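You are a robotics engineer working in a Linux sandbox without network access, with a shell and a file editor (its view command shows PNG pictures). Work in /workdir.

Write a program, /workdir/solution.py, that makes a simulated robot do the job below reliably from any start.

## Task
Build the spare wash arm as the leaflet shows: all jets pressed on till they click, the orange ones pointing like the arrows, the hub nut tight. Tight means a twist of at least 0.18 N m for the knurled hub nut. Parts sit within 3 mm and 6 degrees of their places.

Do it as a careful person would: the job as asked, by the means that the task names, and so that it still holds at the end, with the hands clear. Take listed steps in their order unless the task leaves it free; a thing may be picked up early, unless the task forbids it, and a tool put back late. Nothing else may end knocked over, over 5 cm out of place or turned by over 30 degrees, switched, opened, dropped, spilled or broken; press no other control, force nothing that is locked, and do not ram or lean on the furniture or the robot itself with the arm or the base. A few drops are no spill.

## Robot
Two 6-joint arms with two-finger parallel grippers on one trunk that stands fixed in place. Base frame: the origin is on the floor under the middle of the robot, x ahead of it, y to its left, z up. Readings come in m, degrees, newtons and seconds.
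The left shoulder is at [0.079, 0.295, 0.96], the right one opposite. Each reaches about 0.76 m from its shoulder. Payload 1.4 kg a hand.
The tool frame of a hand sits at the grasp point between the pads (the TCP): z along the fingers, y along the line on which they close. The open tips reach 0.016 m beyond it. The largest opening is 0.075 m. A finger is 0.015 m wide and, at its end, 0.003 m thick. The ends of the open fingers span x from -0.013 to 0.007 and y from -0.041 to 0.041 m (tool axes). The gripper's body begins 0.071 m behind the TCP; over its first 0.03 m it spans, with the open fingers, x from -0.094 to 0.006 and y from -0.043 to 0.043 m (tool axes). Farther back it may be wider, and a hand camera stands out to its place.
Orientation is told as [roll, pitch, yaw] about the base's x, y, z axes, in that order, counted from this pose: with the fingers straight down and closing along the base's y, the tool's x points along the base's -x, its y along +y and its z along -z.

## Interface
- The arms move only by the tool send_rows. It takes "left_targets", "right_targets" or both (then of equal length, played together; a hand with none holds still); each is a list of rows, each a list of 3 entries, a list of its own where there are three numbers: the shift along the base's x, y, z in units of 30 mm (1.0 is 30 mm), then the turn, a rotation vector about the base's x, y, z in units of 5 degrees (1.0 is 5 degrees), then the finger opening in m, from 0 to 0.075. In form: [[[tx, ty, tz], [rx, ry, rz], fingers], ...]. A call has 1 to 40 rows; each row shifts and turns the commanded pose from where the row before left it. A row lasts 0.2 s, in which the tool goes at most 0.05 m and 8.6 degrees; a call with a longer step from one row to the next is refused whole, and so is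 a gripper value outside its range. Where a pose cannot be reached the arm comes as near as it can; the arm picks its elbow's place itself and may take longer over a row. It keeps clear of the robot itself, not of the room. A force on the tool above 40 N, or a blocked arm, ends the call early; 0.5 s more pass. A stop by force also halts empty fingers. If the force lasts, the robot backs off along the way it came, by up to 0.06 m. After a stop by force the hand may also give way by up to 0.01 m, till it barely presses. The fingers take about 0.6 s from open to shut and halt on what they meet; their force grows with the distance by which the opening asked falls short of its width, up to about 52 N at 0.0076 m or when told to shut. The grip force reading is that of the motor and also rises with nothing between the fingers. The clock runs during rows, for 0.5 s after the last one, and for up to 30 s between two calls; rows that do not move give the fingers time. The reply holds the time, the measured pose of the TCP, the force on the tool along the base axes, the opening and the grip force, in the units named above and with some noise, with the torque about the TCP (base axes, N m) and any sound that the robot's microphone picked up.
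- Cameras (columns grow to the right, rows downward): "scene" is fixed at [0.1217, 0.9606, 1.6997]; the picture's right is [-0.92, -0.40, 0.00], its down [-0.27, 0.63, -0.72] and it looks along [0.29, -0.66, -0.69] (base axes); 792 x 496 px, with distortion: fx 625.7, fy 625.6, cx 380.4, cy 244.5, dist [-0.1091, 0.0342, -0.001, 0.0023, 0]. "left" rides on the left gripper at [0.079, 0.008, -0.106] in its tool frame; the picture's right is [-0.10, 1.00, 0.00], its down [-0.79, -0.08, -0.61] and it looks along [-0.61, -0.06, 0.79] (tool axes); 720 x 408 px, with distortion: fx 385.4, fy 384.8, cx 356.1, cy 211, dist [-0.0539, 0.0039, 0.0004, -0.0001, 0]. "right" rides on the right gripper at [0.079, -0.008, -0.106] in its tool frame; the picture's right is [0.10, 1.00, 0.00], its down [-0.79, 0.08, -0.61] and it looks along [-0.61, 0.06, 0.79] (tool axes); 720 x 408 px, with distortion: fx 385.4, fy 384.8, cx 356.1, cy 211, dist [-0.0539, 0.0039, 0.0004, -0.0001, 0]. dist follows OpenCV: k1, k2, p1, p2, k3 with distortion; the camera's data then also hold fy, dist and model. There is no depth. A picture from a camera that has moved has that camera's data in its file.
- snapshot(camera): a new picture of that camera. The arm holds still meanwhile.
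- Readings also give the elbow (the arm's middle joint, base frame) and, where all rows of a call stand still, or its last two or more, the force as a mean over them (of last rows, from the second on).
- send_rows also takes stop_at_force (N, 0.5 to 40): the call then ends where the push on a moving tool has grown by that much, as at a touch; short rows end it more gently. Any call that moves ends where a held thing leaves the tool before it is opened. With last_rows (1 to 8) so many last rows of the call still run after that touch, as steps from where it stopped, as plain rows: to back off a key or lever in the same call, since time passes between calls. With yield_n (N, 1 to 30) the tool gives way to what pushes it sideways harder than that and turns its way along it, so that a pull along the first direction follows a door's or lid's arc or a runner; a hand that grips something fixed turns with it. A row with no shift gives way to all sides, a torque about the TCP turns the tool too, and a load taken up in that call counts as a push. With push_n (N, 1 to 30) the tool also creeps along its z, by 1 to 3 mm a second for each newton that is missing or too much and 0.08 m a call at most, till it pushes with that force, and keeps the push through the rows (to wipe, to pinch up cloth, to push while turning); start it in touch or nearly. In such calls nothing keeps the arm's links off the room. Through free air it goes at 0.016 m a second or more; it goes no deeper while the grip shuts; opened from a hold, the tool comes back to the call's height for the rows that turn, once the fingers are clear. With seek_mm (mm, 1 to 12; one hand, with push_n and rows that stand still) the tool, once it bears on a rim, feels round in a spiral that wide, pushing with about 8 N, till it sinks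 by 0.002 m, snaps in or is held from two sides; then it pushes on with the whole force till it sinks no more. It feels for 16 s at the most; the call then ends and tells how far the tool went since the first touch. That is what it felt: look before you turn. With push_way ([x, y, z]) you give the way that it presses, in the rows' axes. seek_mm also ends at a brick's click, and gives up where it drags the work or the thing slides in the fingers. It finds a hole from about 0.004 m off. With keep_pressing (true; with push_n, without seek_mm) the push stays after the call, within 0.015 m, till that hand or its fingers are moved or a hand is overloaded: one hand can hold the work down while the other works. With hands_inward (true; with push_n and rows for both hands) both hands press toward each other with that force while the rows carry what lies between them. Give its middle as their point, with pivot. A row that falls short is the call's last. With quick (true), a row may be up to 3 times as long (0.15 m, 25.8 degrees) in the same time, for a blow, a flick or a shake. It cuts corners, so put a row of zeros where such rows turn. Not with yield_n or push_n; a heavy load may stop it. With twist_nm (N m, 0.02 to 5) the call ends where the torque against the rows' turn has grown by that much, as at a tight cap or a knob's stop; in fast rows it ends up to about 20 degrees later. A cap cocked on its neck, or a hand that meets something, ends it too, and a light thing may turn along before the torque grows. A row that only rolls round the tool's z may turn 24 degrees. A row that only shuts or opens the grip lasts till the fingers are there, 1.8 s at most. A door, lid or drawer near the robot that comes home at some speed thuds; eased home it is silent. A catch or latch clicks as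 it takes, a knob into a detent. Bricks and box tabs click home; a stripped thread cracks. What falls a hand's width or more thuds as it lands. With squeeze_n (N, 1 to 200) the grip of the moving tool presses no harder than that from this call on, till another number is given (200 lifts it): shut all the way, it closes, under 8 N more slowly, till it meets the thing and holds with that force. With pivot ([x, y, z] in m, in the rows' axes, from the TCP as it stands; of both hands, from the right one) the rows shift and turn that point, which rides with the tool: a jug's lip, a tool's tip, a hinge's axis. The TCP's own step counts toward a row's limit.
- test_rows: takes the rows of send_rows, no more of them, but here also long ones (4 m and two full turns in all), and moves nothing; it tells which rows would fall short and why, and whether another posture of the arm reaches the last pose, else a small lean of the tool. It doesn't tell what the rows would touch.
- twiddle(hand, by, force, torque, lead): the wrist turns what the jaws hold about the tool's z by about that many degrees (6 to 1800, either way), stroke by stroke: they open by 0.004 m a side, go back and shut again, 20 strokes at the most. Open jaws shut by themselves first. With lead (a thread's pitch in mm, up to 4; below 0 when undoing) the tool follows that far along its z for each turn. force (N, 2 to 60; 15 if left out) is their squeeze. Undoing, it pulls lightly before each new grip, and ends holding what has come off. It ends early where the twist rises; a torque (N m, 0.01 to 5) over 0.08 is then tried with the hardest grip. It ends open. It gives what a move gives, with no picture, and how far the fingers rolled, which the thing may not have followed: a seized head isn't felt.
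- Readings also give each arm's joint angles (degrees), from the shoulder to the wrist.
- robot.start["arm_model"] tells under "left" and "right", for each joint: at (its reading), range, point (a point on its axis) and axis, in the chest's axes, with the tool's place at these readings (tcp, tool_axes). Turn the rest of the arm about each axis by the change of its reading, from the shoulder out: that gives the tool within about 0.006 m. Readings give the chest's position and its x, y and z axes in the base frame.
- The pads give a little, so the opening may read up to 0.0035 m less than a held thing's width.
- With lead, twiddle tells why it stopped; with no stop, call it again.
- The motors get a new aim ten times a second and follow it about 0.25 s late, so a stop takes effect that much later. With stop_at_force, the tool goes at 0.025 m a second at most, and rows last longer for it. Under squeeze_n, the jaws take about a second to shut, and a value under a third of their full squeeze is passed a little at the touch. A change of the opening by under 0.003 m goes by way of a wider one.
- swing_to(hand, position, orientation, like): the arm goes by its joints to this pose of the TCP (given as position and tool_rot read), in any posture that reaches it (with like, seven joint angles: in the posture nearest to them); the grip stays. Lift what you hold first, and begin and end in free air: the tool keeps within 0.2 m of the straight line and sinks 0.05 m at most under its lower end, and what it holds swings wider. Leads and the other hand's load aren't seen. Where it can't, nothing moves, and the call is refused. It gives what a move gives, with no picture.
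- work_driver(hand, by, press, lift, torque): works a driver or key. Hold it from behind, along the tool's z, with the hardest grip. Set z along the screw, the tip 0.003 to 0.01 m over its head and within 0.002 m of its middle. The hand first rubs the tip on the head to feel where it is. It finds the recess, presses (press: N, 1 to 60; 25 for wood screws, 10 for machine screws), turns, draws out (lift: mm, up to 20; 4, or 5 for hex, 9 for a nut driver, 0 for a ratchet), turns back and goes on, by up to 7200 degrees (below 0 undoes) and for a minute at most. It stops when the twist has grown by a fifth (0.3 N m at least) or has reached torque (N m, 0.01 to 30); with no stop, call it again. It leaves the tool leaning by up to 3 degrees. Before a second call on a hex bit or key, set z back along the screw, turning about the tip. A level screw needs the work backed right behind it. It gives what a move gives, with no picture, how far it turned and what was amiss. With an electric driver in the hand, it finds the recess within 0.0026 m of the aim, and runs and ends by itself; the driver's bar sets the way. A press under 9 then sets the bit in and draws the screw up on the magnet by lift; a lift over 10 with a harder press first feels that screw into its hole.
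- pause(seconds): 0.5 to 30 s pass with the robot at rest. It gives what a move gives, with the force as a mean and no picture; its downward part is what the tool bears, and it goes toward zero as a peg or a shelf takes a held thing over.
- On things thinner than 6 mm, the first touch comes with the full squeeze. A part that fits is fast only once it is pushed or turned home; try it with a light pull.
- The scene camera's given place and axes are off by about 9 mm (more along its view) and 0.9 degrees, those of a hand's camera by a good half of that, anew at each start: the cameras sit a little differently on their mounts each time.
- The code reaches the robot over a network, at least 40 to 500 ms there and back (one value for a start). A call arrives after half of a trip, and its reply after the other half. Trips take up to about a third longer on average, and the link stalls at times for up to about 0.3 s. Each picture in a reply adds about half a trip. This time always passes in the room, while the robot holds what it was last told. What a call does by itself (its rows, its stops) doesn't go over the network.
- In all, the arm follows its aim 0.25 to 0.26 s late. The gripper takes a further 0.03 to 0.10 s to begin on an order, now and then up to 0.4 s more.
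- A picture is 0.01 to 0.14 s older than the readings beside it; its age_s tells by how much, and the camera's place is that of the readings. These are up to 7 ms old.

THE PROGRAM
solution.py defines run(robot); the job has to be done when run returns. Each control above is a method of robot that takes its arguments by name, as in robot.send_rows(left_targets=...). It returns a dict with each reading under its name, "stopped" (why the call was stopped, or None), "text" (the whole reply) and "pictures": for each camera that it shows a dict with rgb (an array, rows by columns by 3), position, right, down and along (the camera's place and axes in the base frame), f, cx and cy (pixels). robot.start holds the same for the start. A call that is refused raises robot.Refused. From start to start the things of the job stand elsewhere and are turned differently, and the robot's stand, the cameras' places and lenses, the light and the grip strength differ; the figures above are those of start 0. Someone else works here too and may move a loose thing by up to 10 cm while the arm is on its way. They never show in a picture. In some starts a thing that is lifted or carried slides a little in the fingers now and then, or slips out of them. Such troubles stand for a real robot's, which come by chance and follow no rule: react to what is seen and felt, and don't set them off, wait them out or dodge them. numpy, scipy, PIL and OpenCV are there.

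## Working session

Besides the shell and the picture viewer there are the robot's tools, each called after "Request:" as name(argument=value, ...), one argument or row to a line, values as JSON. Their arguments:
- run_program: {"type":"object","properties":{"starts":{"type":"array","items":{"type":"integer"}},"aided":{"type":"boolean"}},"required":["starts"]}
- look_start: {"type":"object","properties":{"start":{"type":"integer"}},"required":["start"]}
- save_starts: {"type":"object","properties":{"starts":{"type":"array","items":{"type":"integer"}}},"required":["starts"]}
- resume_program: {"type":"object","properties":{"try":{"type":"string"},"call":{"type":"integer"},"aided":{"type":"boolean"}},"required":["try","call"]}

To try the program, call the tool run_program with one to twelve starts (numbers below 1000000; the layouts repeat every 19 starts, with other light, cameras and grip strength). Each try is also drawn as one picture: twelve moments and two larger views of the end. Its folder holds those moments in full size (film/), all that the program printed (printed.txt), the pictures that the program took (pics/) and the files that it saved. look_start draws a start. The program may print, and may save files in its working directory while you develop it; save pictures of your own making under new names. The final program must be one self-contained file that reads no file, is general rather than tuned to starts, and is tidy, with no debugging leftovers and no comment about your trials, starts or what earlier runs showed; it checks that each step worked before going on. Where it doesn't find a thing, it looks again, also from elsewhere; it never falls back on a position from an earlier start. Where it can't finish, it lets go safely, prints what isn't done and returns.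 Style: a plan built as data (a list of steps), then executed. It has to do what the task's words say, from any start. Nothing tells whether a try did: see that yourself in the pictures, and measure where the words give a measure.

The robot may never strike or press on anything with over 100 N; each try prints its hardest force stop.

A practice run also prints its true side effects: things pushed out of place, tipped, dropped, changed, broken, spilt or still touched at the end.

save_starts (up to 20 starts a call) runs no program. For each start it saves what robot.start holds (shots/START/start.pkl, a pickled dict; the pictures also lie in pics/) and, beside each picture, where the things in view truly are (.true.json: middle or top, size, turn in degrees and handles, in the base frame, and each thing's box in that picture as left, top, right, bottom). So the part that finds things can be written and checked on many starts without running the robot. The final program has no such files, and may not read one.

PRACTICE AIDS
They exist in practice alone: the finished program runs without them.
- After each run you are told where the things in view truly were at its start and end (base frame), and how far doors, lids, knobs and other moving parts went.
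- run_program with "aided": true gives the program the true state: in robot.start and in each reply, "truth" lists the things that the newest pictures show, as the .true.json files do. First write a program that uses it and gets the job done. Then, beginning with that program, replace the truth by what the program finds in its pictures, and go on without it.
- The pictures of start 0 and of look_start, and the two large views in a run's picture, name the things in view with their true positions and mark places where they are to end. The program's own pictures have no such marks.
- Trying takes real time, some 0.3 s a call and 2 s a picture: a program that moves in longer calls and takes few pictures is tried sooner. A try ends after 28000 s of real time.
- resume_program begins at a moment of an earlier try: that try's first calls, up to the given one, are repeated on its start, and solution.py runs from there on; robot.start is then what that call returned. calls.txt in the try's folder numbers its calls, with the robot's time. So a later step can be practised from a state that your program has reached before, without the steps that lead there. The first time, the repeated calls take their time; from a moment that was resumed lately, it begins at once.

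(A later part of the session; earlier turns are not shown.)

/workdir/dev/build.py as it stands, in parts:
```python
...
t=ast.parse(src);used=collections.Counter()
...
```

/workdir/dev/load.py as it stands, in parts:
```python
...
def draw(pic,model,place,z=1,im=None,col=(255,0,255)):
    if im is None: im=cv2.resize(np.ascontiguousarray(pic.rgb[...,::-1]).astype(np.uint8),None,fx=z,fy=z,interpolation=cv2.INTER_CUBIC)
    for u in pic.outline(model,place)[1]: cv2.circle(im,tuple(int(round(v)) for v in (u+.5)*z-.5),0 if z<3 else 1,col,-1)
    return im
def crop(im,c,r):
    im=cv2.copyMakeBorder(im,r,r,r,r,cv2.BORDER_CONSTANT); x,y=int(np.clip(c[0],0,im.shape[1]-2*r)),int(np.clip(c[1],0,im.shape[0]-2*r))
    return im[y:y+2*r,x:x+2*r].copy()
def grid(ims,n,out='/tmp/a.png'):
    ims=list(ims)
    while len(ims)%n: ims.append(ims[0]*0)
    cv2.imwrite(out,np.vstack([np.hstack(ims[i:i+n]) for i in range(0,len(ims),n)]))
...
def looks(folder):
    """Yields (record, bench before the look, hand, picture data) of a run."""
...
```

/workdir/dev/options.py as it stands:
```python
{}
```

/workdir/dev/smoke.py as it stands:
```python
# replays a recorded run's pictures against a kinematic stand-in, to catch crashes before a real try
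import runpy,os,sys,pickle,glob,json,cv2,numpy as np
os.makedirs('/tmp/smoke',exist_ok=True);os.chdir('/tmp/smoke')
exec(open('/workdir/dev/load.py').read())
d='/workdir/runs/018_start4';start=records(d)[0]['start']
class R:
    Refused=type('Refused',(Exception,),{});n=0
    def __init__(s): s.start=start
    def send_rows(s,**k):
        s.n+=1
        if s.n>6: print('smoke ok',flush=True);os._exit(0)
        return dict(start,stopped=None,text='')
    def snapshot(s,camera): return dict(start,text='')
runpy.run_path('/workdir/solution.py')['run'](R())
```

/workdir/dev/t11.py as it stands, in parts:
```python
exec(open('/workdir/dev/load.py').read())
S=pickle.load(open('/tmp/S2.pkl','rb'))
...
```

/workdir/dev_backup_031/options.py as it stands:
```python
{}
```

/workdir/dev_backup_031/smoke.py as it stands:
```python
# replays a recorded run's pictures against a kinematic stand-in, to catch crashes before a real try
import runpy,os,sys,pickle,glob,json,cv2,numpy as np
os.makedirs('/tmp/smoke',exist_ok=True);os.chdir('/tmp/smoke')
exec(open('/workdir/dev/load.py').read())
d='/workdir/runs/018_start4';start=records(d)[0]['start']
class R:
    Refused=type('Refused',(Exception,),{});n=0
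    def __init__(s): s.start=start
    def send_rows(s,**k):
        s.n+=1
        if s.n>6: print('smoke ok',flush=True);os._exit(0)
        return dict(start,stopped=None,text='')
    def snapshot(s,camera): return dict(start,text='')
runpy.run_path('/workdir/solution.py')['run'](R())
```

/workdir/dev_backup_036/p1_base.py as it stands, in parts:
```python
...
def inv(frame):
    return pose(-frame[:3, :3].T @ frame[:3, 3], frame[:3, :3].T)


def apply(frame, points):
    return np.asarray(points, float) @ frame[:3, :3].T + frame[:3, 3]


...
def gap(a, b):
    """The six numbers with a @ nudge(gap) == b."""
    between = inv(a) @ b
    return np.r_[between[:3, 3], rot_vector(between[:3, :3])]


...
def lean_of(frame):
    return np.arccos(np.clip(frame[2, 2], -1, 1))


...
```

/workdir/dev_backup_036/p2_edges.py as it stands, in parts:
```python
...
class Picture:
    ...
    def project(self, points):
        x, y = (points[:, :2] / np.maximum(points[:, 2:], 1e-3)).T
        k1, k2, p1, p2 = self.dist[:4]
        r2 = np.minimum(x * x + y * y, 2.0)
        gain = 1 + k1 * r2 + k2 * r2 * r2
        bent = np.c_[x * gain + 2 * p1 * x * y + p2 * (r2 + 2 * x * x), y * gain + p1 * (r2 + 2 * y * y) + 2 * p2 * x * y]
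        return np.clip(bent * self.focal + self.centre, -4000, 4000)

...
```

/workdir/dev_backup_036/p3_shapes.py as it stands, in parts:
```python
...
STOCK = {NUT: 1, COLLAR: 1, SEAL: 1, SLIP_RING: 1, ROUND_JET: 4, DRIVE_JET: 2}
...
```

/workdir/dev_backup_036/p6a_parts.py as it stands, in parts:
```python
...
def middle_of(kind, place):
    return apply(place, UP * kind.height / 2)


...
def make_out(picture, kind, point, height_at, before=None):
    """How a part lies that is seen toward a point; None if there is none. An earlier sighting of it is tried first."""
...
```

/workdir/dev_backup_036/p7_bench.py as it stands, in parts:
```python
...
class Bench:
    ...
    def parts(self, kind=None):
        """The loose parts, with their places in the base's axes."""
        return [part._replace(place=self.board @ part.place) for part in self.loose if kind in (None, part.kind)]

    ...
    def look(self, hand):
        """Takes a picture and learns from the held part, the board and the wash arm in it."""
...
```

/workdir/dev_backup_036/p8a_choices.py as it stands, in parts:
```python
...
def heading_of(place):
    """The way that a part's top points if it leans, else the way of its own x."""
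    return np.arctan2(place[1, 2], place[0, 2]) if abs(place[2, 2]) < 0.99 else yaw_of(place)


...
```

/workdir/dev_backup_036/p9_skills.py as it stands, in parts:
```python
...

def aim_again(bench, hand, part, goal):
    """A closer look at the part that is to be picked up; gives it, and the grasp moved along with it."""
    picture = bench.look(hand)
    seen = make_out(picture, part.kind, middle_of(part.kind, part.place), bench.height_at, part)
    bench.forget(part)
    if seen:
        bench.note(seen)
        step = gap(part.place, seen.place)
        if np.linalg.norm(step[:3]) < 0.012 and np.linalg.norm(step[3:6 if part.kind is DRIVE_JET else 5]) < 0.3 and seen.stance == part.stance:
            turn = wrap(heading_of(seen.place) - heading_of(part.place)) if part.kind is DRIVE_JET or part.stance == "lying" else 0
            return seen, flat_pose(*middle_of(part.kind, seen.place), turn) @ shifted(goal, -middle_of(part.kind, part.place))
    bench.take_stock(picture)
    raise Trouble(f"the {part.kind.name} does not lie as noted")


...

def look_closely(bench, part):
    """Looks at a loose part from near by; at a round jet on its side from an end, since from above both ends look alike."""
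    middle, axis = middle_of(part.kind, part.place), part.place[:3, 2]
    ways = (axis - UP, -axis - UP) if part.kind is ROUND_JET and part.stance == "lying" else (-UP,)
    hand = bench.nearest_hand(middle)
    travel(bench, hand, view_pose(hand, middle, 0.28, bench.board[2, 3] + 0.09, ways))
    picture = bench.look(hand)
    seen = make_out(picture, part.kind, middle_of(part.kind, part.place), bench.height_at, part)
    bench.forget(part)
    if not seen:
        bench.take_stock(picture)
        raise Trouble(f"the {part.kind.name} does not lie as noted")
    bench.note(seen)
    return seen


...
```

```bash
cd /workdir; echo "dict(inject=True)" > dev/options.py; echo "exec(open('/workdir/dev/harness.py').read())" > solution.py; python dev/smoke.py | tail -1
```

```text
smoke ok
```

Request:
run_program(
  starts=[304,233,235],
  aided=true,
)

```text
start 304: the program ran to its end; ended at 1135 s after 512 calls; force stops 0; side effects: none; picture: runs/037_start304/film.png
truly, at the start (base frame, m): drive jet middle [0.38, 0.006, 0.756], turned -131.0 degrees; slip ring middle [0.548, 0.338, 0.75], turned 109.0 degrees; bearing collar middle [0.537, 0.422, 0.746], turned 105.0 degrees; hub seal middle [0.46, 0.04, 0.752], turned -99.0 degrees; round jet middle [0.494, 0.22, 0.756], turned 46.0 degrees; round jet middle [0.382, 0.287, 0.756], turned 94.0 degrees; round jet middle [0.498, -0.049, 0.756], turned 63.0 degrees; round jet middle [0.362, -0.101, 0.756], turned 6.0 degrees; drive jet middle [0.344, 0.061, 0.754], turned 113.0 degrees; knurled hub nut middle [0.37, 0.134, 0.756], turned -5.0 degrees; green work board middle [0.53, 0.05, 0.744], turned -90.0 degrees; spare wash arm middle [0.565, 0.05, 0.778], turned -90.0 degrees
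truly, at the end (base frame, m): drive jet middle [0.451, -0.064, 0.772], turned -89.0 degrees; slip ring middle [0.455, 0.111, 0.768], turned 33.0 degrees; bearing collar middle [0.455, 0.111, 0.778], turned 71.0 degrees; hub seal middle [0.455, 0.111, 0.788], turned -86.0 degrees; round jet middle [0.455, 0.176, 0.772], turned 35.0 degrees; round jet middle [0.455, 0.229, 0.772], turned 84.0 degrees; round jet middle [0.456, 0.046, 0.772], turned 62.0 degrees; round jet middle [0.456, -0.007, 0.772], turned 3.0 degrees; drive jet middle [0.46, 0.286, 0.772], turned 90.0 degrees; knurled hub nut middle [0.455, 0.111, 0.8], turned -42.0 degrees; spare wash arm middle [0.455, 0.111, 0.778], turned -90.0 degrees
145 the drive jet does not lie as noted
211 the drive jet sits badly in the fingers
The hub nut holds 0.47 N m.
end 512 calls 123 pics 1543 s real 57 cpu; votes 17593

start 233: the program ran to its end; ended at 940 s after 514 calls; force stops 0; side effects: none; picture: runs/037_start233/film.png
truly, at the start (base frame, m): drive jet middle [0.417, 0.015, 0.756], turned 35.0 degrees; slip ring middle [0.545, 0.222, 0.752], turned -13.0 degrees; bearing collar middle [0.526, 0.111, 0.754], turned -156.0 degrees; hub seal middle [0.628, -0.204, 0.752], turned -75.0 degrees; round jet middle [0.416, 0.302, 0.756], turned -108.0 degrees; round jet middle [0.493, 0.205, 0.756], turned -34.0 degrees; round jet middle [0.425, 0.12, 0.756], turned -161.0 degrees; round jet middle [0.421, -0.211, 0.756], turned 9.0 degrees; drive jet middle [0.537, -0.133, 0.756], turned 23.0 degrees; knurled hub nut middle [0.413, -0.068, 0.756], turned -55.0 degrees; green work board middle [0.58, 0.05, 0.744], turned -90.0 degrees; spare wash arm middle [0.615, 0.05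, 0.778], turned -90.0 degrees
truly, at the end (base frame, m): drive jet middle [0.486, 0.296, 0.772], turned 89.0 degrees; slip ring middle [0.483, 0.121, 0.768], turned -45.0 degrees; bearing collar middle [0.483, 0.121, 0.778], turned -158.0 degrees; hub seal middle [0.483, 0.121, 0.788], turned -50.0 degrees; round jet middle [0.482, 0.239, 0.772], turned -75.0 degrees; round jet middle [0.482, 0.186, 0.772], turned -33.0 degrees; round jet middle [0.483, 0.056, 0.772], turned -161.0 degrees; round jet middle [0.484, 0.003, 0.772], turned 29.0 degrees; drive jet middle [0.479, -0.054, 0.772], turned -90.0 degrees; knurled hub nut middle [0.483, 0.121, 0.8], turned -67.0 degrees; spare wash arm middle [0.483, 0.121, 0.778], turned -89.0 degrees
INJECT 182 ('lost', 'drive jet')
INJECT 352 ('lost', 'bearing collar')
354 the wash arm is not where it was
The hub nut holds 0.43 N m.
end 514 calls 121 pics 1377 s real 58 cpu; votes 21936

start 235: the program ran to its end; ended at 896 s after 482 calls; force stops 0; side effects: none; picture: runs/037_start235/film.png
truly, at the start (base frame, m): drive jet middle [0.534, -0.03, 0.756], turned -98.0 degrees; slip ring middle [0.413, 0.001, 0.752], turned 116.0 degrees; bearing collar middle [0.419, -0.123, 0.754], turned -74.0 degrees; hub seal middle [0.397, -0.28, 0.751], turned -79.0 degrees; round jet middle [0.499, 0.149, 0.756], turned 95.0 degrees; round jet middle [0.547, 0.23, 0.748], turned -131.0 degrees; round jet middle [0.493, -0.459, 0.748], turned -18.0 degrees; round jet middle [0.504, -0.132, 0.756], turned -148.0 degrees; drive jet middle [0.453, -0.361, 0.756], turned -47.0 degrees; knurled hub nut middle [0.538, -0.205, 0.756], turned -164.0 degrees; green work board middle [0.58, -0.1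, 0.744], turned -90.0 degrees; spare wash arm middle [0.615, -0.1, 0.778], turned -90.0 degrees
truly, at the end (base frame, m): drive jet middle [0.57, 0.058, 0.772], turned -21.0 degrees; slip ring middle [0.413, 0.001, 0.752], turned 116.0 degrees; bearing collar middle [0.419, -0.123, 0.754], turned -74.0 degrees; hub seal middle [0.397, -0.28, 0.751], turned -79.0 degrees; round jet middle [0.568, -0.026, 0.772], turned -34.0 degrees; round jet middle [0.568, 0.027, 0.772], turned -150.0 degrees; round jet middle [0.568, -0.209, 0.772], turned 11.0 degrees; round jet middle [0.568, -0.156, 0.772], turned -147.0 degrees; drive jet middle [0.453, -0.361, 0.756], turned -47.0 degrees; knurled hub nut middle [0.472, -0.201, 0.756], turned -154.0 degrees
100 the round jet does not lie as noted
119 the round jet does not lie as noted
INJECT 165 ('drop', 1)
168 the round jet slipped out of the fingers
INJECT 313 ('drop', 4)
316 the drive jet slipped out of the fingers
352 the drive jet does not lie as noted
361 the drive jet does not lie as noted
396 the drive jet does not lie as noted
402 the drive jet does not lie as noted
436 the drive jet does not lie as noted
471 the drive jet does not lie as noted
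480 the drive jet does not lie as noted
NOT DONE press on drive jet 1
end 482 calls 161 pics 1025 s real 85 cpu; votes 25641
```

```bash
cd /workdir; grep -v "^      \|look_at" runs/037_start304/log.txt | sed -n '/drive jet 1/,/drive jet 2/p' | cut -c1-220; grep "drive jet" runs/037_start304/log.txt | head -4; echo ------; grep -v "^        \|look_at" runs/037_start235/log.txt | sed -n '/drive jet 1/,$p' | cut -c1-220 | head -70; echo; grep -v "^      \|look_at" runs/037_start235/log.txt | sed -n '/bring the pegs/,/round jet 2/p' | cut -c1-220
```

```text
press on drive jet 1 [140 calls 259s cpu 16]
    ends 143 drive jet leaning 0.76 [354.37  49.69 743.02] h167 -> drive jet flat 0.73 [348.99  50.99 739.72] h31
  pick 143 left drive jet flat 0.73 [348.99  50.99 739.72] h31 cost 2.7 y31 t20 -> y-1 t20 False
  TROUBLE 145 the drive jet does not lie as noted
    inspect 148 drive jet None 16.0 []
    inspect 148 drive jet None 19.2 []
    inspect 148 drive jet None 22.4 []
    inspect 148 drive jet None 24.0 []
    ends 150 drive jet leaning 0.75 [355.63  55.93 743.01] h-164 -> drive jet leaning 0.71 [353.51  52.66 743.81] h179
  pick 150 right drive jet leaning 0.71 [353.51  52.66 743.81] h179 cost 5.2 y19 t10 -> y100 t-15 [429.42 -58.16 748.46]
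    settle 2.1
    width 0.0176
    ends 171 drive jet flat 0.81 [392.38  -2.66 746.94] h137 -> drive jet flat 0.86 [393.49  -3.62 746.05] h137
  pick 171 right drive jet flat 0.86 [393.49  -3.62 746.05] h137 cost 2.5 y127 t-0 -> y-30 t-0 [ 408.63 -117.14  746.05]
    width 0.0177
    ends 187 drive jet flat 0.93 [432.93 -56.21 746.56] h114 -> drive jet flat 0.91 [432.69 -56.91 746.73] h113
  pick 187 right drive jet flat 0.91 [432.69 -56.91 746.73] h113 cost 1.5 y103 t-0 -> y-10 t-0 [430.96 -37.03 746.74]
    width 0.0177
  pick 201 left drive jet flat 0.90 [431.04 -36.38 746.78] h0 cost 1.7 y0 t15 -> y-1 t15 False
    width 0.0181
  TROUBLE 211 the drive jet sits badly in the fingers
    inspect 221 drive jet None 16.0 []
    inspect 221 drive jet None 19.2 []
    inspect 221 drive jet None 22.4 []
    inspect 221 drive jet None 24.0 []
  pick 221 left drive jet flat 0.95 [515.14 259.58 747.42] h0 cost 1.2 y0 t15 -> y-1 t15 False
    width 0.0177
    lined 237 [ 0.84 -0.37 14.4  -0.1  -0.44  0.48] inhand [-0.51  0.23 -0.3   0.03 -0.16  0.77]
    pressed True [-1.2   0.18 -1.01] y-2 t15 0.5 F 8.6
    inspect 247 drive jet [ 0.07 -0.04 -0.06  0.1  -0.4   0.04] 16.0 ['[-175.0 6.0 24] y180 T0']
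press on drive jet 2 [247 calls 496s cpu 30]
drive jet flat 0.78 [391.59  -4.91 752.51] h139
drive jet leaning 0.76 [353.3   50.69 747.49] h167
drive jet leaning 0.76 [353.44  50.26 746.24] h167
drive jet flat 0.96 [391.69  -3.63 751.17] h137
------
press on drive jet 1 [304 calls 524s cpu 40]
  pick 304 left drive jet flat 0.98 [462.14 -61.58 752.2 ] h-91 cost 2.4 y-91 t25 -> y-0 t25 False
    width 0.0178
INJECT 313 ('drop', 4)
  TROUBLE 316 the drive jet slipped out of the fingers
    inspect 321 drive jet None 16.0 ['[-149.0 2.0 24] y69 T90']
    inspect 321 drive jet None 19.2 ['[-149.0 2.0 24] y69 T90']
    inspect 321 drive jet None 22.4 ['[-149.0 2.0 24] y69 T90']
    inspect 321 drive jet None 24.0 ['[-149.0 2.0 24] y69 T90']
    ends 349 drive jet lying 0.85 [561.64  66.66 777.8 ] h-114 -> drive jet lying 0.81 [561.51  66.15 778.12] h-110
  pick 349 right drive jet lying 0.81 [561.51  66.15 778.12] h-110 cost 11.8 y70 t45 -> y120 t-30 [464.47 -61.13 752.33]
      fit 352 wash 0.74 200 1.8
  TROUBLE 352 the drive jet does not lie as noted
    inspect 356 drive jet None 16.0 ['[-149.0 2.0 24] y69 T90']
    inspect 356 drive jet None 19.2 ['[-149.0 2.0 24] y69 T90']
    inspect 356 drive jet None 22.4 ['[-149.0 2.0 24] y69 T90']
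    inspect 356 drive jet None 24.0 ['[-149.0 2.0 24] y69 T90']
    ends 358 drive jet flat 0.52 [558.78  58.82 768.15] h74 -> drive jet lying 0.80 [561.87  66.04 777.72] h-110
  pick 358 right drive jet lying 0.80 [561.87  66.04 777.72] h-110 cost 14.9 y70 t45 -> y120 t-30 [464.49 -61.11 752.3 ]
      fit 361 wash 0.74 199 1.3
  TROUBLE 361 the drive jet does not lie as noted
    inspect 365 drive jet None 16.0 ['[-149.0 2.0 24] y69 T90']
    inspect 365 drive jet None 19.2 ['[-149.0 2.0 24] y69 T90']
    inspect 365 drive jet None 22.4 ['[-149.0 2.0 24] y69 T90']
    inspect 365 drive jet None 24.0 ['[-149.0 2.0 24] y69 T90']
    ends 393 drive jet lying 0.86 [561.56  66.58 777.76] h-116 -> drive jet lying 0.82 [561.4   66.11 778.21] h-110
  pick 393 right drive jet lying 0.82 [561.4   66.11 778.21] h-110 cost 17.9 y70 t45 -> y120 t-30 [464.45 -61.1  752.29]
  TROUBLE 396 the drive jet does not lie as noted
    inspect 400 drive jet None 16.0 ['[-149.0 2.0 24] y69 T90']
    inspect 400 drive jet None 19.2 ['[-149.0 2.0 24] y69 T90']
    inspect 400 drive jet None 22.4 ['[-149.0 2.0 24] y69 T90']
    inspect 400 drive jet None 24.0 ['[-149.0 2.0 24] y69 T90']
  TROUBLE 402 the drive jet does not lie as noted
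    inspect 405 drive jet None 16.0 ['[-149.0 2.0 24] y69 T90']
    inspect 405 drive jet None 19.2 ['[-149.0 2.0 24] y69 T90']
    inspect 405 drive jet None 22.4 ['[-149.0 2.0 24] y69 T90']
    inspect 405 drive jet None 24.0 ['[-149.0 2.0 24] y69 T90']
    ends 433 drive jet lying 0.83 [561.43  66.66 777.81] h-115 -> drive jet lying 0.82 [561.48  66.11 777.91] h-110
  pick 433 right drive jet lying 0.82 [561.48  66.11 777.91] h-110 cost 20.9 y70 t45 -> y120 t-30 [464.39 -61.09 752.35]
  TROUBLE 436 the drive jet does not lie as noted
    inspect 440 drive jet None 16.0 ['[-149.0 2.0 24] y69 T90']
    inspect 440 drive jet None 19.2 ['[-149.0 2.0 24] y69 T90']
    inspect 440 drive jet None 22.4 ['[-149.0 2.0 24] y69 T90']
    inspect 440 drive jet None 24.0 ['[-149.0 2.0 24] y69 T90']
    ends 468 drive jet lying 0.87 [561.56  66.99 777.88] h-115 -> drive jet lying 0.85 [561.05  66.18 778.77] h-110
  pick 468 right drive jet lying 0.85 [561.05  66.18 778.77] h-110 cost 23.7 y70 t45 -> y120 t-30 [464.35 -61.06 752.43]
  TROUBLE 471 the drive jet does not lie as noted
    inspect 475 drive jet None 16.0 ['[-149.0 2.0 24] y69 T90']
    inspect 475 drive jet None 19.2 ['[-149.0 2.0 24] y69 T90']
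    inspect 475 drive jet None 22.4 ['[-149.0 2.0 24] y69 T90']
    inspect 475 drive jet None 24.0 ['[-149.0 2.0 24] y69 T90']
    ends 477 drive jet flat 0.53 [558.57  60.3  768.14] h69 -> drive jet lying 0.81 [561.52  66.08 777.89] h-110
  pick 477 right drive jet lying 0.81 [561.52  66.08 777.89] h-110 cost 26.7 y70 t45 -> y120 t-30 [464.34 -61.02 752.46]
  TROUBLE 480 the drive jet does not lie as noted

bring the pegs within reach [26 calls 44s cpu 8]
    ends 28 hub nut flat 0.80 [ 532.39 -206.75  748.01] h-0 -> hub nut flat 0.78 [ 531.8  -205.27  748.21] h-0
  pick 28 right hub nut flat 0.78 [ 531.8  -205.27  748.21] h-0 cost 1.2 y10 t5 -> y20 t5 [ 466.55 -200.02  748.24]
    width 0.0404
  pick 42 right drive jet flat 0.85 [532.81 -30.71 750.2 ] h172 cost 3.4 y2 t20 -> y100 t20 [465.57 -59.81 750.31]
    width 0.0176
  slide 57 [ 608.39 -101.33  750.75] -> [553.68 -90.47 748.42]
    now [ 1.49  6.01  2.22  0.    0.   -0.42]
press on round jet 1 [69 calls 119s cpu 14]
  pick 69 left round jet flat 0.92 [540.05 228.4  742.47] h-0 cost 2.2 y-10 t25 -> y-31 t25 False
    width 0.0177
    lined 84 [-0.06 -0.28 11.28 -0.49  0.41 70.63] inhand [ 0.41  0.02  0.71  0.   -0.09 -0.  ]
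    pressed True [ 0.89 -0.62 -2.19] y-30 t24 70.4 F 9.0
    inspect 96 round jet [ 0.01  0.07 -0.79  0.02 -0.11  0.  ] 16.0 ['[-118.0 1.0 24] y-61 T0']
press on round jet 2 [96 calls 161s cpu 16]
```

```bash
cd /workdir/dev; cat p3_shapes.py; cat p8_ways.py
```

```text
# ---------------------------------------------------------------- the things and their outlines

# Each kind of loose part: outer radius, height, radius of its bore, rounding of its rims, tone.
Kind = namedtuple("Kind", "name radius height bore bevel tone")
ROUND_JET = Kind("round jet", 0.0094, 0.016, 0.0, 0.0011, "blue")
DRIVE_JET = Kind("drive jet", 0.0095, 0.016, 0.0, 0.0012, "orange")
SLIP_RING = Kind("slip ring", 0.020, 0.008, 0.0125, 0.0005, "white")
COLLAR = Kind("bearing collar", 0.026, 0.012, 0.0125, 0.0005, "black")
SEAL = Kind("hub seal", 0.0185, 0.008, 0.0125, 0.0015, "red")
NUT = Kind("hub nut", 0.0208, 0.016, 0.0125, 0.0005, "yellow")
STOCK = {NUT: 1, COLLAR: 1, SEAL: 1, SLIP_RING: 1, ROUND_JET: 4, DRIVE_JET: 2}
JET_DOT, JET_DOT_TOP, JET_SOCKET = 0.002, 0.0168, 0.0055
NOZZLE_LOW, NOZZLE_HIGH = np.array([0.006, -0.0045, 0.008]), np.array([0.0198, 0.0045, 0.0151])

# The wash arm's own axes: x along it, z up, the origin under its hub.
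DECK, PEG_TOP, HUB_TOP = 0.016, 0.024, 0.060
PEG_RADIUS, HUB_RADIUS = 0.005, 0.012
INNER_PEGS, OUTER_PEGS, ARROW_X = (-0.118, -0.065, 0.065, 0.118), (-0.175, 0.175), 0.149
WASH_CORNERS = np.array([(0.2, -0.015), (0.2, 0.015), (0, 0.033), (-0.2, 0.015), (-0.2, -0.015), (0, -0.033)])
ARROW = np.array([(3.0, -11.2), (3.0, 1.7), (7.5, 1.7), (0, 12.1), (-7.5, 1.7), (-3.0, 1.7), (-3.0, -11.2)]) / 1000

# The board's own axes: x along it, the origin in the middle of its top.
BOARD_HALF, BOARD_THICKNESS = np.array([0.28, 0.18]), 0.008
BOARD_CORNERS = BOARD_HALF * [(1, -1), (1, 1), (-1, 1), (-1, -1)]
TABLE_HEIGHT = 0.75  # a common one; the pictures tell the true height

# A finger in the tool's axes, y counted outward from its pad: its outer front edge, its pad's rim, its back and its root.
FINGER_OUTER = np.array([(5.4, 3.1, 16), (6.6, 7.3, -12.8), (6.6, 18.6, -40), (7, 25, -58)]) / 1000
FINGER_PAD = np.array([(5.4, 0.4, 16), (-6, 0.4, 16), (-20, 0.4, 0), (-37, 0.4, -28), (-58, 0.4, -58)]) / 1000
FINGER_BACK = np.array([(-6, 3.1, 16), (-20, 5.5, 0), (-37, 13, -28), (-58, 25, -58)]) / 1000
FINGER_ROOT = np.array([(x, y, z) for x in (9, -60) for y in (-45, 27) for z in (-59, -75)]) / 1000
TIP, WIDEST = 0.016, 0.075

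WASH_OUTLINE = polygon(WASH_CORNERS, 0.004, margin=0.008)
BOARD_OUTLINE = polygon(BOARD_CORNERS, 0.008, margin=0.004)
NOZZLE_OUTLINE = polygon([(NOZZLE_LOW[0], NOZZLE_LOW[1]), (NOZZLE_HIGH[0], NOZZLE_LOW[1]),
                          (NOZZLE_HIGH[0], NOZZLE_HIGH[1]), (NOZZLE_LOW[0], NOZZLE_HIGH[1])], 0.001, margin=0.0007)
SLOT = pose((0.02, 0, 0.0115), rot((0, np.pi / 2, 0)))
SLOT_EDGES = moved_edges(flat_edges(polygon(np.array([(1, -3), (1, 3), (-1, 3), (-1, -3)]) / 1000, 0.0005, 0.0003), 0, "dark"), SLOT)


def ground(board, points, margin=0.0):
    """The height of the board or the table under some points."""
    on_board = np.all(np.abs(apply(inv(board), points)[..., :2]) < BOARD_HALF + margin, axis=-1)
    return board[2, 3] - np.where(on_board, 0, BOARD_THICKNESS)


def blade_width(along):
    """Half the wash arm's width at a place along it."""
    return 0.033 - 0.09 * np.abs(along)


def finger_points(points, side, opening):
    return points * (1, side, 1) + (0, side * opening / 2, 0)


def finger_edges(opening):
    rows = []
    for side in (-1, 1):
        outer, pad = finger_points(FINGER_OUTER, side, opening), finger_points(FINGER_PAD, side, opening)
        lines = [(a, b, (0, side, 0)) for a, b in zip(outer[:2], outer[1:3])]
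        lines += [(a, b, (0, -side, 0)) for a, b in zip(pad[:3], pad[1:4])]
        for a, b, outward in lines:
            share = np.linspace(0, 1, int(np.linalg.norm(b - a) / 0.0018) + 2)[1:-1]
            rows.append(edge(a + np.outer(share, b - a), outward, unit(b - a), "dark"))
        rows.append(edge(pad[0] + np.outer((0.4, 0.5, 0.6), outer[0] - pad[0]), UP, (0, 1, 0), "dark", 3))
    return np.vstack(rows)


def finger_hulls(opening):
    """Groups of points whose hulls cover the fingers."""
    tip = np.vstack([FINGER_OUTER[:2], FINGER_PAD[:3], FINGER_BACK[:2]])
    shank = np.vstack([FINGER_OUTER[1:], FINGER_PAD[2:], FINGER_BACK[1:]])
    return [finger_points(points, side, opening) for side in (-1, 1) for points in (tip, shank, FINGER_ROOT)]


def crosses_nozzle(points, eye):
    ray = eye - points
    ends = (np.array([NOZZLE_LOW - 0.0006, NOZZLE_HIGH + 0.0006])[:, None] - points) / np.where(np.abs(ray) < 1e-9, 1e-9, ray)
    return ends.min(axis=0).max(axis=1) < ends.max(axis=0).min(axis=1)


def nozzle_edges(eye):
    rows = [prism_edges(NOZZLE_OUTLINE, NOZZLE_LOW[2], NOZZLE_HIGH[2], 0.0007, eye, "orange")]
    for side in (-1, 1):
        corner = np.array([NOZZLE_HIGH[0], side * NOZZLE_HIGH[1], 0])
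        if (eye[0] > corner[0]) != (side * eye[1] > NOZZLE_HIGH[1]):
            heights = np.linspace(NOZZLE_LOW[2] + 0.001, NOZZLE_HIGH[2] - 0.001, 5)
            rows.append(edge(corner - (0.0003, side * 0.0003, 0) + np.outer(heights, UP), (1, side, 0), UP, "orange"))
    rows = np.vstack(rows)
    behind = rows[:, :3] + 0.05 * unit(rows[:, :3] - eye)
    rows = rows[~hidden(behind, eye, 0, DRIVE_JET.radius + 0.0006, -0.0006, DRIVE_JET.height + 0.0006)]
    return np.vstack([rows, SLOT_EDGES]) if unit(eye - SLOT[:3, 3])[0] > 0.4 else rows


def bore_edges(kind, eye):
    """The rims of a ring's bore, as far as they stand against what is seen through it."""
    points, normals = circle(kind.bore, 40)
    rows = prism_edges((points, -normals), 0, kind.height, kind.bevel / 2, eye, kind.tone)
    ray = eye - rows[:, :3]
    other_end = np.where(rows[:, 2] > kind.height / 2, 0, kind.height)
    crossing = rows[:, :2] + ray[:, :2] * ((other_end - rows[:, 2]) / np.where(ray[:, 2] == 0, 1e-9, ray[:, 2]))[:, None]
    rows[(rows[:, 2] > kind.height / 2) != (eye[2] > 0), 10] = 0.3
    return rows[np.linalg.norm(crossing, axis=1) < kind.bore - 0.0005]


def with_bright_face(kind, rows):
    """A pale ring's walls lie in shade, so the rims of its face count for more than the rest of its outline."""
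    points, normals = circle(kind.bore, 40)
    rims = [flat_edges(shape, kind.height, kind.tone) for shape in (circle(kind.radius, 64), (points, -normals))]
    rows[:, 10] *= 0.5
    return np.vstack([rows[rows[:, 2] < kind.height - 0.001]] + rims)


def part_edges(kind, eye):
    """A part's outline in its own axes: z up, the origin in the middle of its foot, a nozzle along x."""
    shape = circle(kind.radius, 64 if kind.bore else 44)
    rows = np.vstack([prism_edges(shape, 0, kind.height, kind.bevel, eye, kind.tone),
                      flank_edges(kind.radius, 0.002, kind.height - 0.002, eye, kind.tone)])
    if kind.bore:
        rows = np.vstack([rows, bore_edges(kind, eye)])
        return with_bright_face(kind, rows) if kind in (SLIP_RING, NUT) else rows
    if kind is DRIVE_JET:
        rows = np.vstack([rows[~crosses_nozzle(rows[:, :3], eye)], nozzle_edges(eye)])
    rise = unit(eye - UP * kind.height / 2)[2]
    if rise > 0.3 and kind is ROUND_JET:
        rows = np.vstack([rows, flat_edges(circle(JET_DOT, 12), JET_DOT_TOP, "dark")])
    if rise < -0.3:
        rows = np.vstack([rows, flat_edges(circle(JET_SOCKET, 16), 0, "dark")])
    return rows


def board_edges(eye):
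    return prism_edges(BOARD_OUTLINE, -BOARD_THICKNESS, 0, 0.0005, eye, "green")


def arrow_heading(x, sense):
    """The way that the arrow near x points, as a yaw in the wash arm's axes."""
    return -np.sign(x) * sense * np.pi / 2


def part_hull(kind):
    return np.vstack([circle(kind.radius, 16)[0] + UP * z for z in (0, kind.height)] +
                     [NOZZLE_OUTLINE[0][::3] + UP * z for z in (NOZZLE_LOW[2], NOZZLE_HIGH[2]) if kind is DRIVE_JET])


def wash_hulls(mounted):
    """Groups of points whose hulls cover the wash arm and the parts on it."""
    blade = np.vstack([np.c_[WASH_CORNERS, np.full(6, z)] for z in (0, DECK)])
    hub = np.vstack([circle(HUB_RADIUS, 12)[0] + UP * z for z in (0, HUB_TOP)])
    return [blade, hub] + [apply(seat, part_hull(kind)) for kind, seat in mounted]


def wash_edges(eye, sense, mounted):
    """The wash arm's outline with the parts on it, given as (kind, pose in the wash arm's axes)."""
    rows = [prism_edges(WASH_OUTLINE, 0, DECK, 0.003, eye, "grey", 0.3), flat_edges(circle(0.0078, 28), HUB_TOP, "dark")]
    rows += [flat_edges(circle(0.0017, 10, x), PEG_TOP, "dark") for x in INNER_PEGS + OUTER_PEGS]
    for x in (-ARROW_X, ARROW_X):
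        arrow = flat_edges(polygon(ARROW, 0.002, margin=0.0008), DECK, "orange")
        rows.append(moved_edges(arrow, flat_pose(x, 0, 0, arrow_heading(x, sense) - np.pi / 2)))
    rows += [moved_edges(part_edges(kind, apply(inv(seat), eye)), seat) for kind, seat in mounted if not kind.bore]
    rows = np.vstack(rows)
    blockers = [(0, HUB_RADIUS, DECK, HUB_TOP)] + [(x, PEG_RADIUS, DECK, PEG_TOP) for x in INNER_PEGS + OUTER_PEGS]
    blockers += [(seat[0, 3], kind.radius, seat[2, 3], seat[2, 3] + kind.height) for kind, seat in mounted]
    lifted = rows[:, :3] + 0.001 * unit(eye - rows[:, :3])
    for x, radius, low, high in blockers:
        keep = ~hidden(lifted, eye, x, radius - 0.0004, low + 0.0004, high - 0.0004)
        rows, lifted = rows[keep], lifted[keep]
    return rows


# ---------------------------------------------------------------- room to move

YAWS, TILTS = np.radians(np.arange(0, 360, 10)), np.radians(np.arange(-30, 55, 5))
AXES = tool_axes(YAWS[:, None], TILTS[None, :])


def poses(matrices, positions):
    result = np.zeros(np.broadcast_shapes(np.shape(matrices)[:-2], np.shape(positions)[:-1]) + (4, 4))
    result[..., :3, :3], result[..., :3, 3], result[..., 3, 3] = matrices, positions, 1
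    return result


def hand_points(openings, load=None):
    """Balls that cover a hand and its load, as rows of a middle (in the tool's axes) and a radius; a set for each opening."""
    lines = [np.linspace(a, b, 3)[:2] for line in (FINGER_OUTER, FINGER_PAD, FINGER_BACK) for a, b in zip(line, line[1:])]
    finger = np.vstack(lines + [FINGER_OUTER[-1], FINGER_BACK[-1]])
    fingers = np.vstack([finger_points(finger, side, 0) for side in (-1, 1)])
    body = [(x, y, z, 0.01) for x in (-0.094, -0.06, -0.027, 0.006) for y in (-0.043, 0, 0.043) for z in (-0.071, -0.1)]
    camera = [(0.079, 0, -0.106, 0.032), (0.04, 0, -0.115, 0.02)]
    held = apply(load.place, part_hull(load.kind)[::2]) if load else np.empty((0, 3))
    balls = np.vstack([np.c_[fingers, 0.06 * (TIP - fingers[:, 2])], body, camera, np.c_[held, np.zeros(len(held))]])
    parting = np.zeros_like(balls)
    parting[:len(fingers), 1] = np.sign(fingers[:, 1]) / 2
    return balls + np.reshape(openings, (-1, 1, 1)) * parting


def part_posts(kind, place):
    """Upright posts that cover a part, as rows of x, y, radius and the height of the top."""
    middle = middle_of(kind, place)
    posts = [(*middle[:2], kind.radius + 0.003 * np.sin(lean_of(place)), middle[2] + half_height(kind, place))]
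    if kind is DRIVE_JET:
        nozzle = apply(place, (0.0155, 0, 0.0115))
        posts.append((*nozzle[:2], 0.0065, nozzle[2] + 0.005))
    return posts


def wash_posts(wash, mounted):
    along = np.linspace(-0.187, 0.187, 23)
    posts = [(x, blade_width(x), DECK) for x in along] + [(0, HUB_RADIUS, HUB_TOP)]
    posts += [(x, PEG_RADIUS, PEG_TOP) for x in INNER_PEGS + OUTER_PEGS]
    posts = [(*apply(wash, (x, 0, 0))[:2], radius, wash[2, 3] + top) for x, radius, top in posts]
    return posts + [post for kind, seat in mounted for post in part_posts(kind, wash @ seat)]


class Room:
    """The board, the table and what stands on them, as things to keep clear of."""

    def __init__(self, board, posts):
        self.board, self.posts = board, np.array(posts).reshape(-1, 4)

    def clearance(self, tools, balls):
        """For each tool pose, how far the balls stay from the ground, and how far from everything else."""
        points = balls[..., :3] @ np.swapaxes(tools[:, :3, :3], 1, 2) + tools[:, None, :3, 3]
        radii = balls[0, :, 3]
        floor = (points[..., 2] - ground(self.board, points, 0.002) - radii).min(axis=1)
        local = apply(inv(self.board), points)
        rest = (np.minimum(BOARD_HALF[1] + 0.02 - local[..., 1], BOARD_HALF[0] + 0.3 - np.abs(local[..., 0])) - radii).min(axis=1)
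        for x, y, radius, top in self.posts:
            near = np.flatnonzero(np.hypot(tools[:, 0, 3] - x, tools[:, 1, 3] - y) < 0.2)
            if len(near):
                beside = np.hypot(points[near, :, 0] - x, points[near, :, 1] - y) - radius
                rest[near] = np.minimum(rest[near], (np.maximum(beside, points[near, :, 2] - top + 0.004) - radii).min(axis=1))
        return floor, rest


def room_on(bench, but=None, wash=None):
    """The room that the bench leaves; one loose part may be left out, and the wash arm be thought elsewhere."""
    posts = wash_posts(bench.wash if wash is None else wash, bench.mounted) if "wash" in bench.found else []
    for part in bench.parts():
        if but is None or np.linalg.norm(part.place[:3, 3] - but.place[:3, 3]) > 0.012:
            posts += part_posts(part.kind, part.place)
    if "wash" not in bench.found:
        posts += [(*apply(bench.board, (x, 0, 0))[:2], 0.19, bench.board[2, 3] + HUB_TOP) for x in (-0.1, 0, 0.1)]
    return Room(bench.board, posts)


def shortfall(hand, tools):
    """How far these tool poses are from lying well within the arm's reach, in radians of its joints."""
    wrist = np.linalg.norm((tools[..., :3, 3] - 0.25 * tools[..., :3, 2] - hand.linkage.foot)[..., :2], axis=-1)
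    return np.maximum(np.maximum(0.07 - hand.linkage.room(hand.joints_for(tools)), 3 * (0.17 - wrist)), 0)


def raised(hand, tool, height):
    """A pose over another one, drawn in toward the shoulder as far as the reach demands."""
    inward = unit((hand.linkage.foot - tool[:3, 3]) * (1, 1, 0))
    options = poses(tool[:3, :3], tool[:3, 3] + UP * max(height - tool[2, 3], 0) + np.outer(np.arange(0, 0.12, 0.005), inward))
    return options[np.argmin(shortfall(hand, options))]


def swing(hand, start, end):
    """Poses along the way that takes the joints evenly from one pose to another."""
    first, last = hand.belief.true_joints(hand.side, np.array([start, end]))
    count = max(row_count(start, end, 0.03), int(np.degrees(np.abs(last - first).max()) / 6) + 1) + 1
    shares = np.arange(1, count + 1) / count
    shares = 0.6 * shares + 0.4 * (1 - np.cos(np.pi * shares)) / 2
    return [hand.belief.tool_at(hand.side, first + share * (last - first)) for share in shares]


def route(hand, room, goal):
    """The lowest way to a pose that keeps clear of everything."""
    start, balls = hand.tool, hand_points(max(hand.width, hand.opening), hand.load)

    def clearance(tools):
        return np.minimum(*room.clearance(np.array(tools), balls)).min()

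    direct = swing(hand, start, goal)
    if clearance(direct) > np.clip(clearance([start, goal]) - 0.002, 0.01, 0.02):
        return direct
    for height in room.board[2, 3] + np.array([0.05, 0.07, 0.09, 0.11, 0.14, 0.18]):
        over_start, over_goal = raised(hand, start, height), raised(hand, goal, height)
        across = [over_start] + swing(hand, over_start, over_goal)
        if clearance(across) > 0.02:
            break
    up, down = row_count(start, over_start, 0.02), row_count(over_goal, goal, 0.015)
    return between(start, over_start, np.arange(1, up) / up) + across + between(over_goal, goal, np.arange(1, down + 1) / down)


def view_pose(hand, point, distance, lowest, ways=(-UP,)):
    """A reachable pose from which the camera sees a point in the free part of its picture, looking about one of these ways."""
    sight = hand.mount[:3, :3] @ unit(np.array([0, -0.3, 1]))
    tools = poses(AXES, point - AXES @ (hand.mount[:3, 3] + distance * sight)).reshape(-1, 4, 4)
    slant = np.arccos((tools[:, :3, :3] @ sight @ unit(np.array(ways)).T).max(axis=1))
    turn = np.abs(wrap(np.arctan2(-tools[:, 0, 1], tools[:, 1, 1]) - np.arctan2(*(point - hand.linkage.foot)[1::-1]) / 2))
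    cost = 30 * shortfall(hand, tools) + 100 * np.maximum(lowest - tools[:, 2, 3], 0) + np.maximum(slant, 0.2) + 0.4 * turn / len(ways)
    return raised(hand, tools[np.argmin(cost)], lowest)
```

```bash
cd /workdir; cat > dev/t64.py <<'E'
exec(open('/workdir/dev/load.py').read())
run_,kindname=sys.argv[1],sys.argv[2];ns=[int(a) for a in sys.argv[3:]]
kind=[k for k in STOCK if k.name.startswith(kindname)][0]
ims=[]
for r,get in looks(glob.glob(f'/workdir/runs/{run_}*')[0]):
    if not any(n-3<=r['n']<=n for n in ns) or not any(c in r['caller'] for c in('aim_again','look_closely')): continue
    b,h=get();p=b.look(h)
    part=min(b.parts(kind),key=lambda q:np.linalg.norm(p.project(apply(inv(p.camera),q.place[:3,3][None]))[0]-(356,110)))
    seen=make_out(p,kind,middle_of(kind,part.place),b.height_at,part)
    f=lambda q:q and f'{q.stance} {q.score:.2f} {middle_of(kind,q.place)*1e3} lean {np.degrees(lean_of(q.place)):.0f} h{np.degrees(heading_of(q.place)):.0f} x{q.place[:3,0]}'
    T=[t for t in r['truth'] if kind.name.split()[0] in t['name']];T=min(T,key=lambda t:np.linalg.norm(np.array(t['centre'])-part.place[:3,3])) if T else None
    print(r['n'],r['caller'][-2:],'\n   ',f(part),'\n   ',f(seen),'\n   ',T and {k:T[k] for k in('centre','yaw','tilt','size')},seen and gap(part.place,seen.place)*np.r_[[1e3]*3,[57.3]*3])
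    im=draw(p,partial(part_edges,kind),inv(p.camera)@part.place,4)
    if seen: draw(p,partial(part_edges,kind),inv(p.camera)@seen.place,4,im,(0,255,0))
    c=p.project(apply(inv(p.camera),middle_of(kind,part.place)[None]))[0]*4
    im=crop(im,c,190);cv2.putText(im,str(r['n']),(5,20),0,0.7,(0,255,255),2);ims.append(im)
grid(ims,4)
E
python dev/t64.py 037_start235 drive 349 352 358 361 396 402 436 471
```

```text
349 ['relay', 'look_closely'] 
    lying 0.85 [558.34  59.35 777.58] lean 91 h-114 x[ 0.89 -0.4  -0.19] 
    lying 0.82 [558.8   58.64 777.67] lean 93 h-110 x[ 0.91 -0.32 -0.25] 
    {'centre': [0.57, 0.058, 0.772], 'yaw': -21.0, 'tilt': 90, 'size': [0.019, 0.03, 0.016]} [ 0.03  0.37  0.48  0.82  4.63 -3.65]
352 ['pick', 'aim_again'] 
    lying 0.81 [558.77  58.69 777.62] lean 93 h-110 x[ 0.91 -0.32 -0.25] 
    leaning 0.50 [567.29  94.97 761.23] lean 17 h-160 x[0.45 0.87 0.23] 
    {'centre': [0.57, 0.058, 0.772], 'yaw': -21.0, 'tilt': 90, 'size': [0.019, 0.03, 0.016]} [  4.01 -26.12 -29.04 -83.71  41.84  87.45]
358 ['relay', 'look_closely'] 
    flat 0.52 [558.77  58.82 776.17] lean 0 h74 x[0.27 0.96 0.  ] 
    lying 0.79 [559.19  58.51 777.43] lean 92 h-110 x[ 0.91 -0.32 -0.27] 
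    {'centre': [0.57, 0.058, 0.772], 'yaw': -21.0, 'tilt': 90, 'size': [0.019, 0.03, 0.016]} [  7.79  -1.04   9.55  80.86 -65.91 -82.17]
361 ['pick', 'aim_again'] 
    lying 0.80 [559.21  58.53 777.41] lean 92 h-110 x[ 0.91 -0.31 -0.27] 
    flat 0.51 [558.68  58.63 776.22] lean 0 h74 x[0.28 0.96 0.  ] 
    {'centre': [0.57, 0.058, 0.772], 'yaw': -21.0, 'tilt': 90, 'size': [0.019, 0.03, 0.016]} [  1.93  -8.99   8.41 -80.96  65.48  81.71]
393 ['relay', 'look_closely'] 
    lying 0.86 [558.09  59.37 777.47] lean 92 h-116 x[ 0.89 -0.42 -0.16] 
    lying 0.81 [558.65  58.61 777.76] lean 93 h-110 x[ 0.91 -0.31 -0.25] 
    {'centre': [0.57, 0.058, 0.772], 'yaw': -21.0, 'tilt': 90, 'size': [0.019, 0.03, 0.016]} [-0.08  0.48  0.48  0.06  6.17 -5.76]
396 ['pick', 'aim_again'] 
    lying 0.82 [558.71  58.62 777.75] lean 93 h-110 x[ 0.91 -0.31 -0.26] 
    leaning 0.55 [566.71  98.76 760.58] lean 21 h-66 x[0.41 0.88 0.24] 
    {'centre': [0.57, 0.058, 0.772], 'yaw': -21.0, 'tilt': 90, 'size': [0.019, 0.03, 0.016]} [ -0.8  -28.27 -33.01 -61.5   59.33  72.88]
402 ['relay', 'look_closely'] 
    leaning 0.56 [566.65  98.31 760.73] lean 22 h-66 x[0.4  0.88 0.26] 
    None 
    {'centre': [0.57, 0.058, 0.772], 'yaw': -21.0, 'tilt': 90, 'size': [0.019, 0.03, 0.016]} None
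433 ['relay', 'look_closely'] 
    lying 0.83 [558.12  59.36 777.72] lean 91 h-115 x[ 0.89 -0.41 -0.19] 
    lying 0.82 [558.72  58.6  777.53] lean 93 h-110 x[ 0.91 -0.31 -0.25] 
    {'centre': [0.57, 0.058, 0.772], 'yaw': -21.0, 'tilt': 90, 'size': [0.019, 0.03, 0.016]} [ 0.16  0.15  0.48  0.98  5.19 -3.66]
436 ['pick', 'aim_again'] 
    lying 0.82 [558.79  58.61 777.55] lean 93 h-110 x[ 0.91 -0.31 -0.26] 
    flat 0.51 [558.61  60.33 776.14] lean 0 h70 x[ 0.34  0.94 -0.  ] 
    {'centre': [0.57, 0.058, 0.772], 'yaw': -21.0, 'tilt': 90, 'size': [0.019, 0.03, 0.016]} [  1.72  -9.35   6.9  -82.65  63.03  78.22]
468 ['relay', 'look_closely'] 
    lying 0.87 [558.16  59.75 777.4 ] lean 93 h-115 x[ 0.89 -0.41 -0.17] 
    lying 0.85 [558.27  58.7  778.39] lean 93 h-110 x[ 0.91 -0.32 -0.26] 
    {'centre': [0.57, 0.058, 0.772], 'yaw': -21.0, 'tilt': 90, 'size': [0.019, 0.03, 0.016]} [-0.35  0.9   0.88 -1.84  5.01 -5.23]
471 ['pick', 'aim_again'] 
    lying 0.85 [558.32  58.69 778.42] lean 93 h-110 x[ 0.91 -0.32 -0.26] 
    leaning 0.55 [567.66  97.56 760.5 ] lean 19 h-73 x[0.34 0.9  0.26] 
    {'centre': [0.57, 0.058, 0.772], 'yaw': -21.0, 'tilt': 90, 'size': [0.019, 0.03, 0.016]} [  1.3  -27.98 -32.62 -61.44  59.67  79.01]
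```

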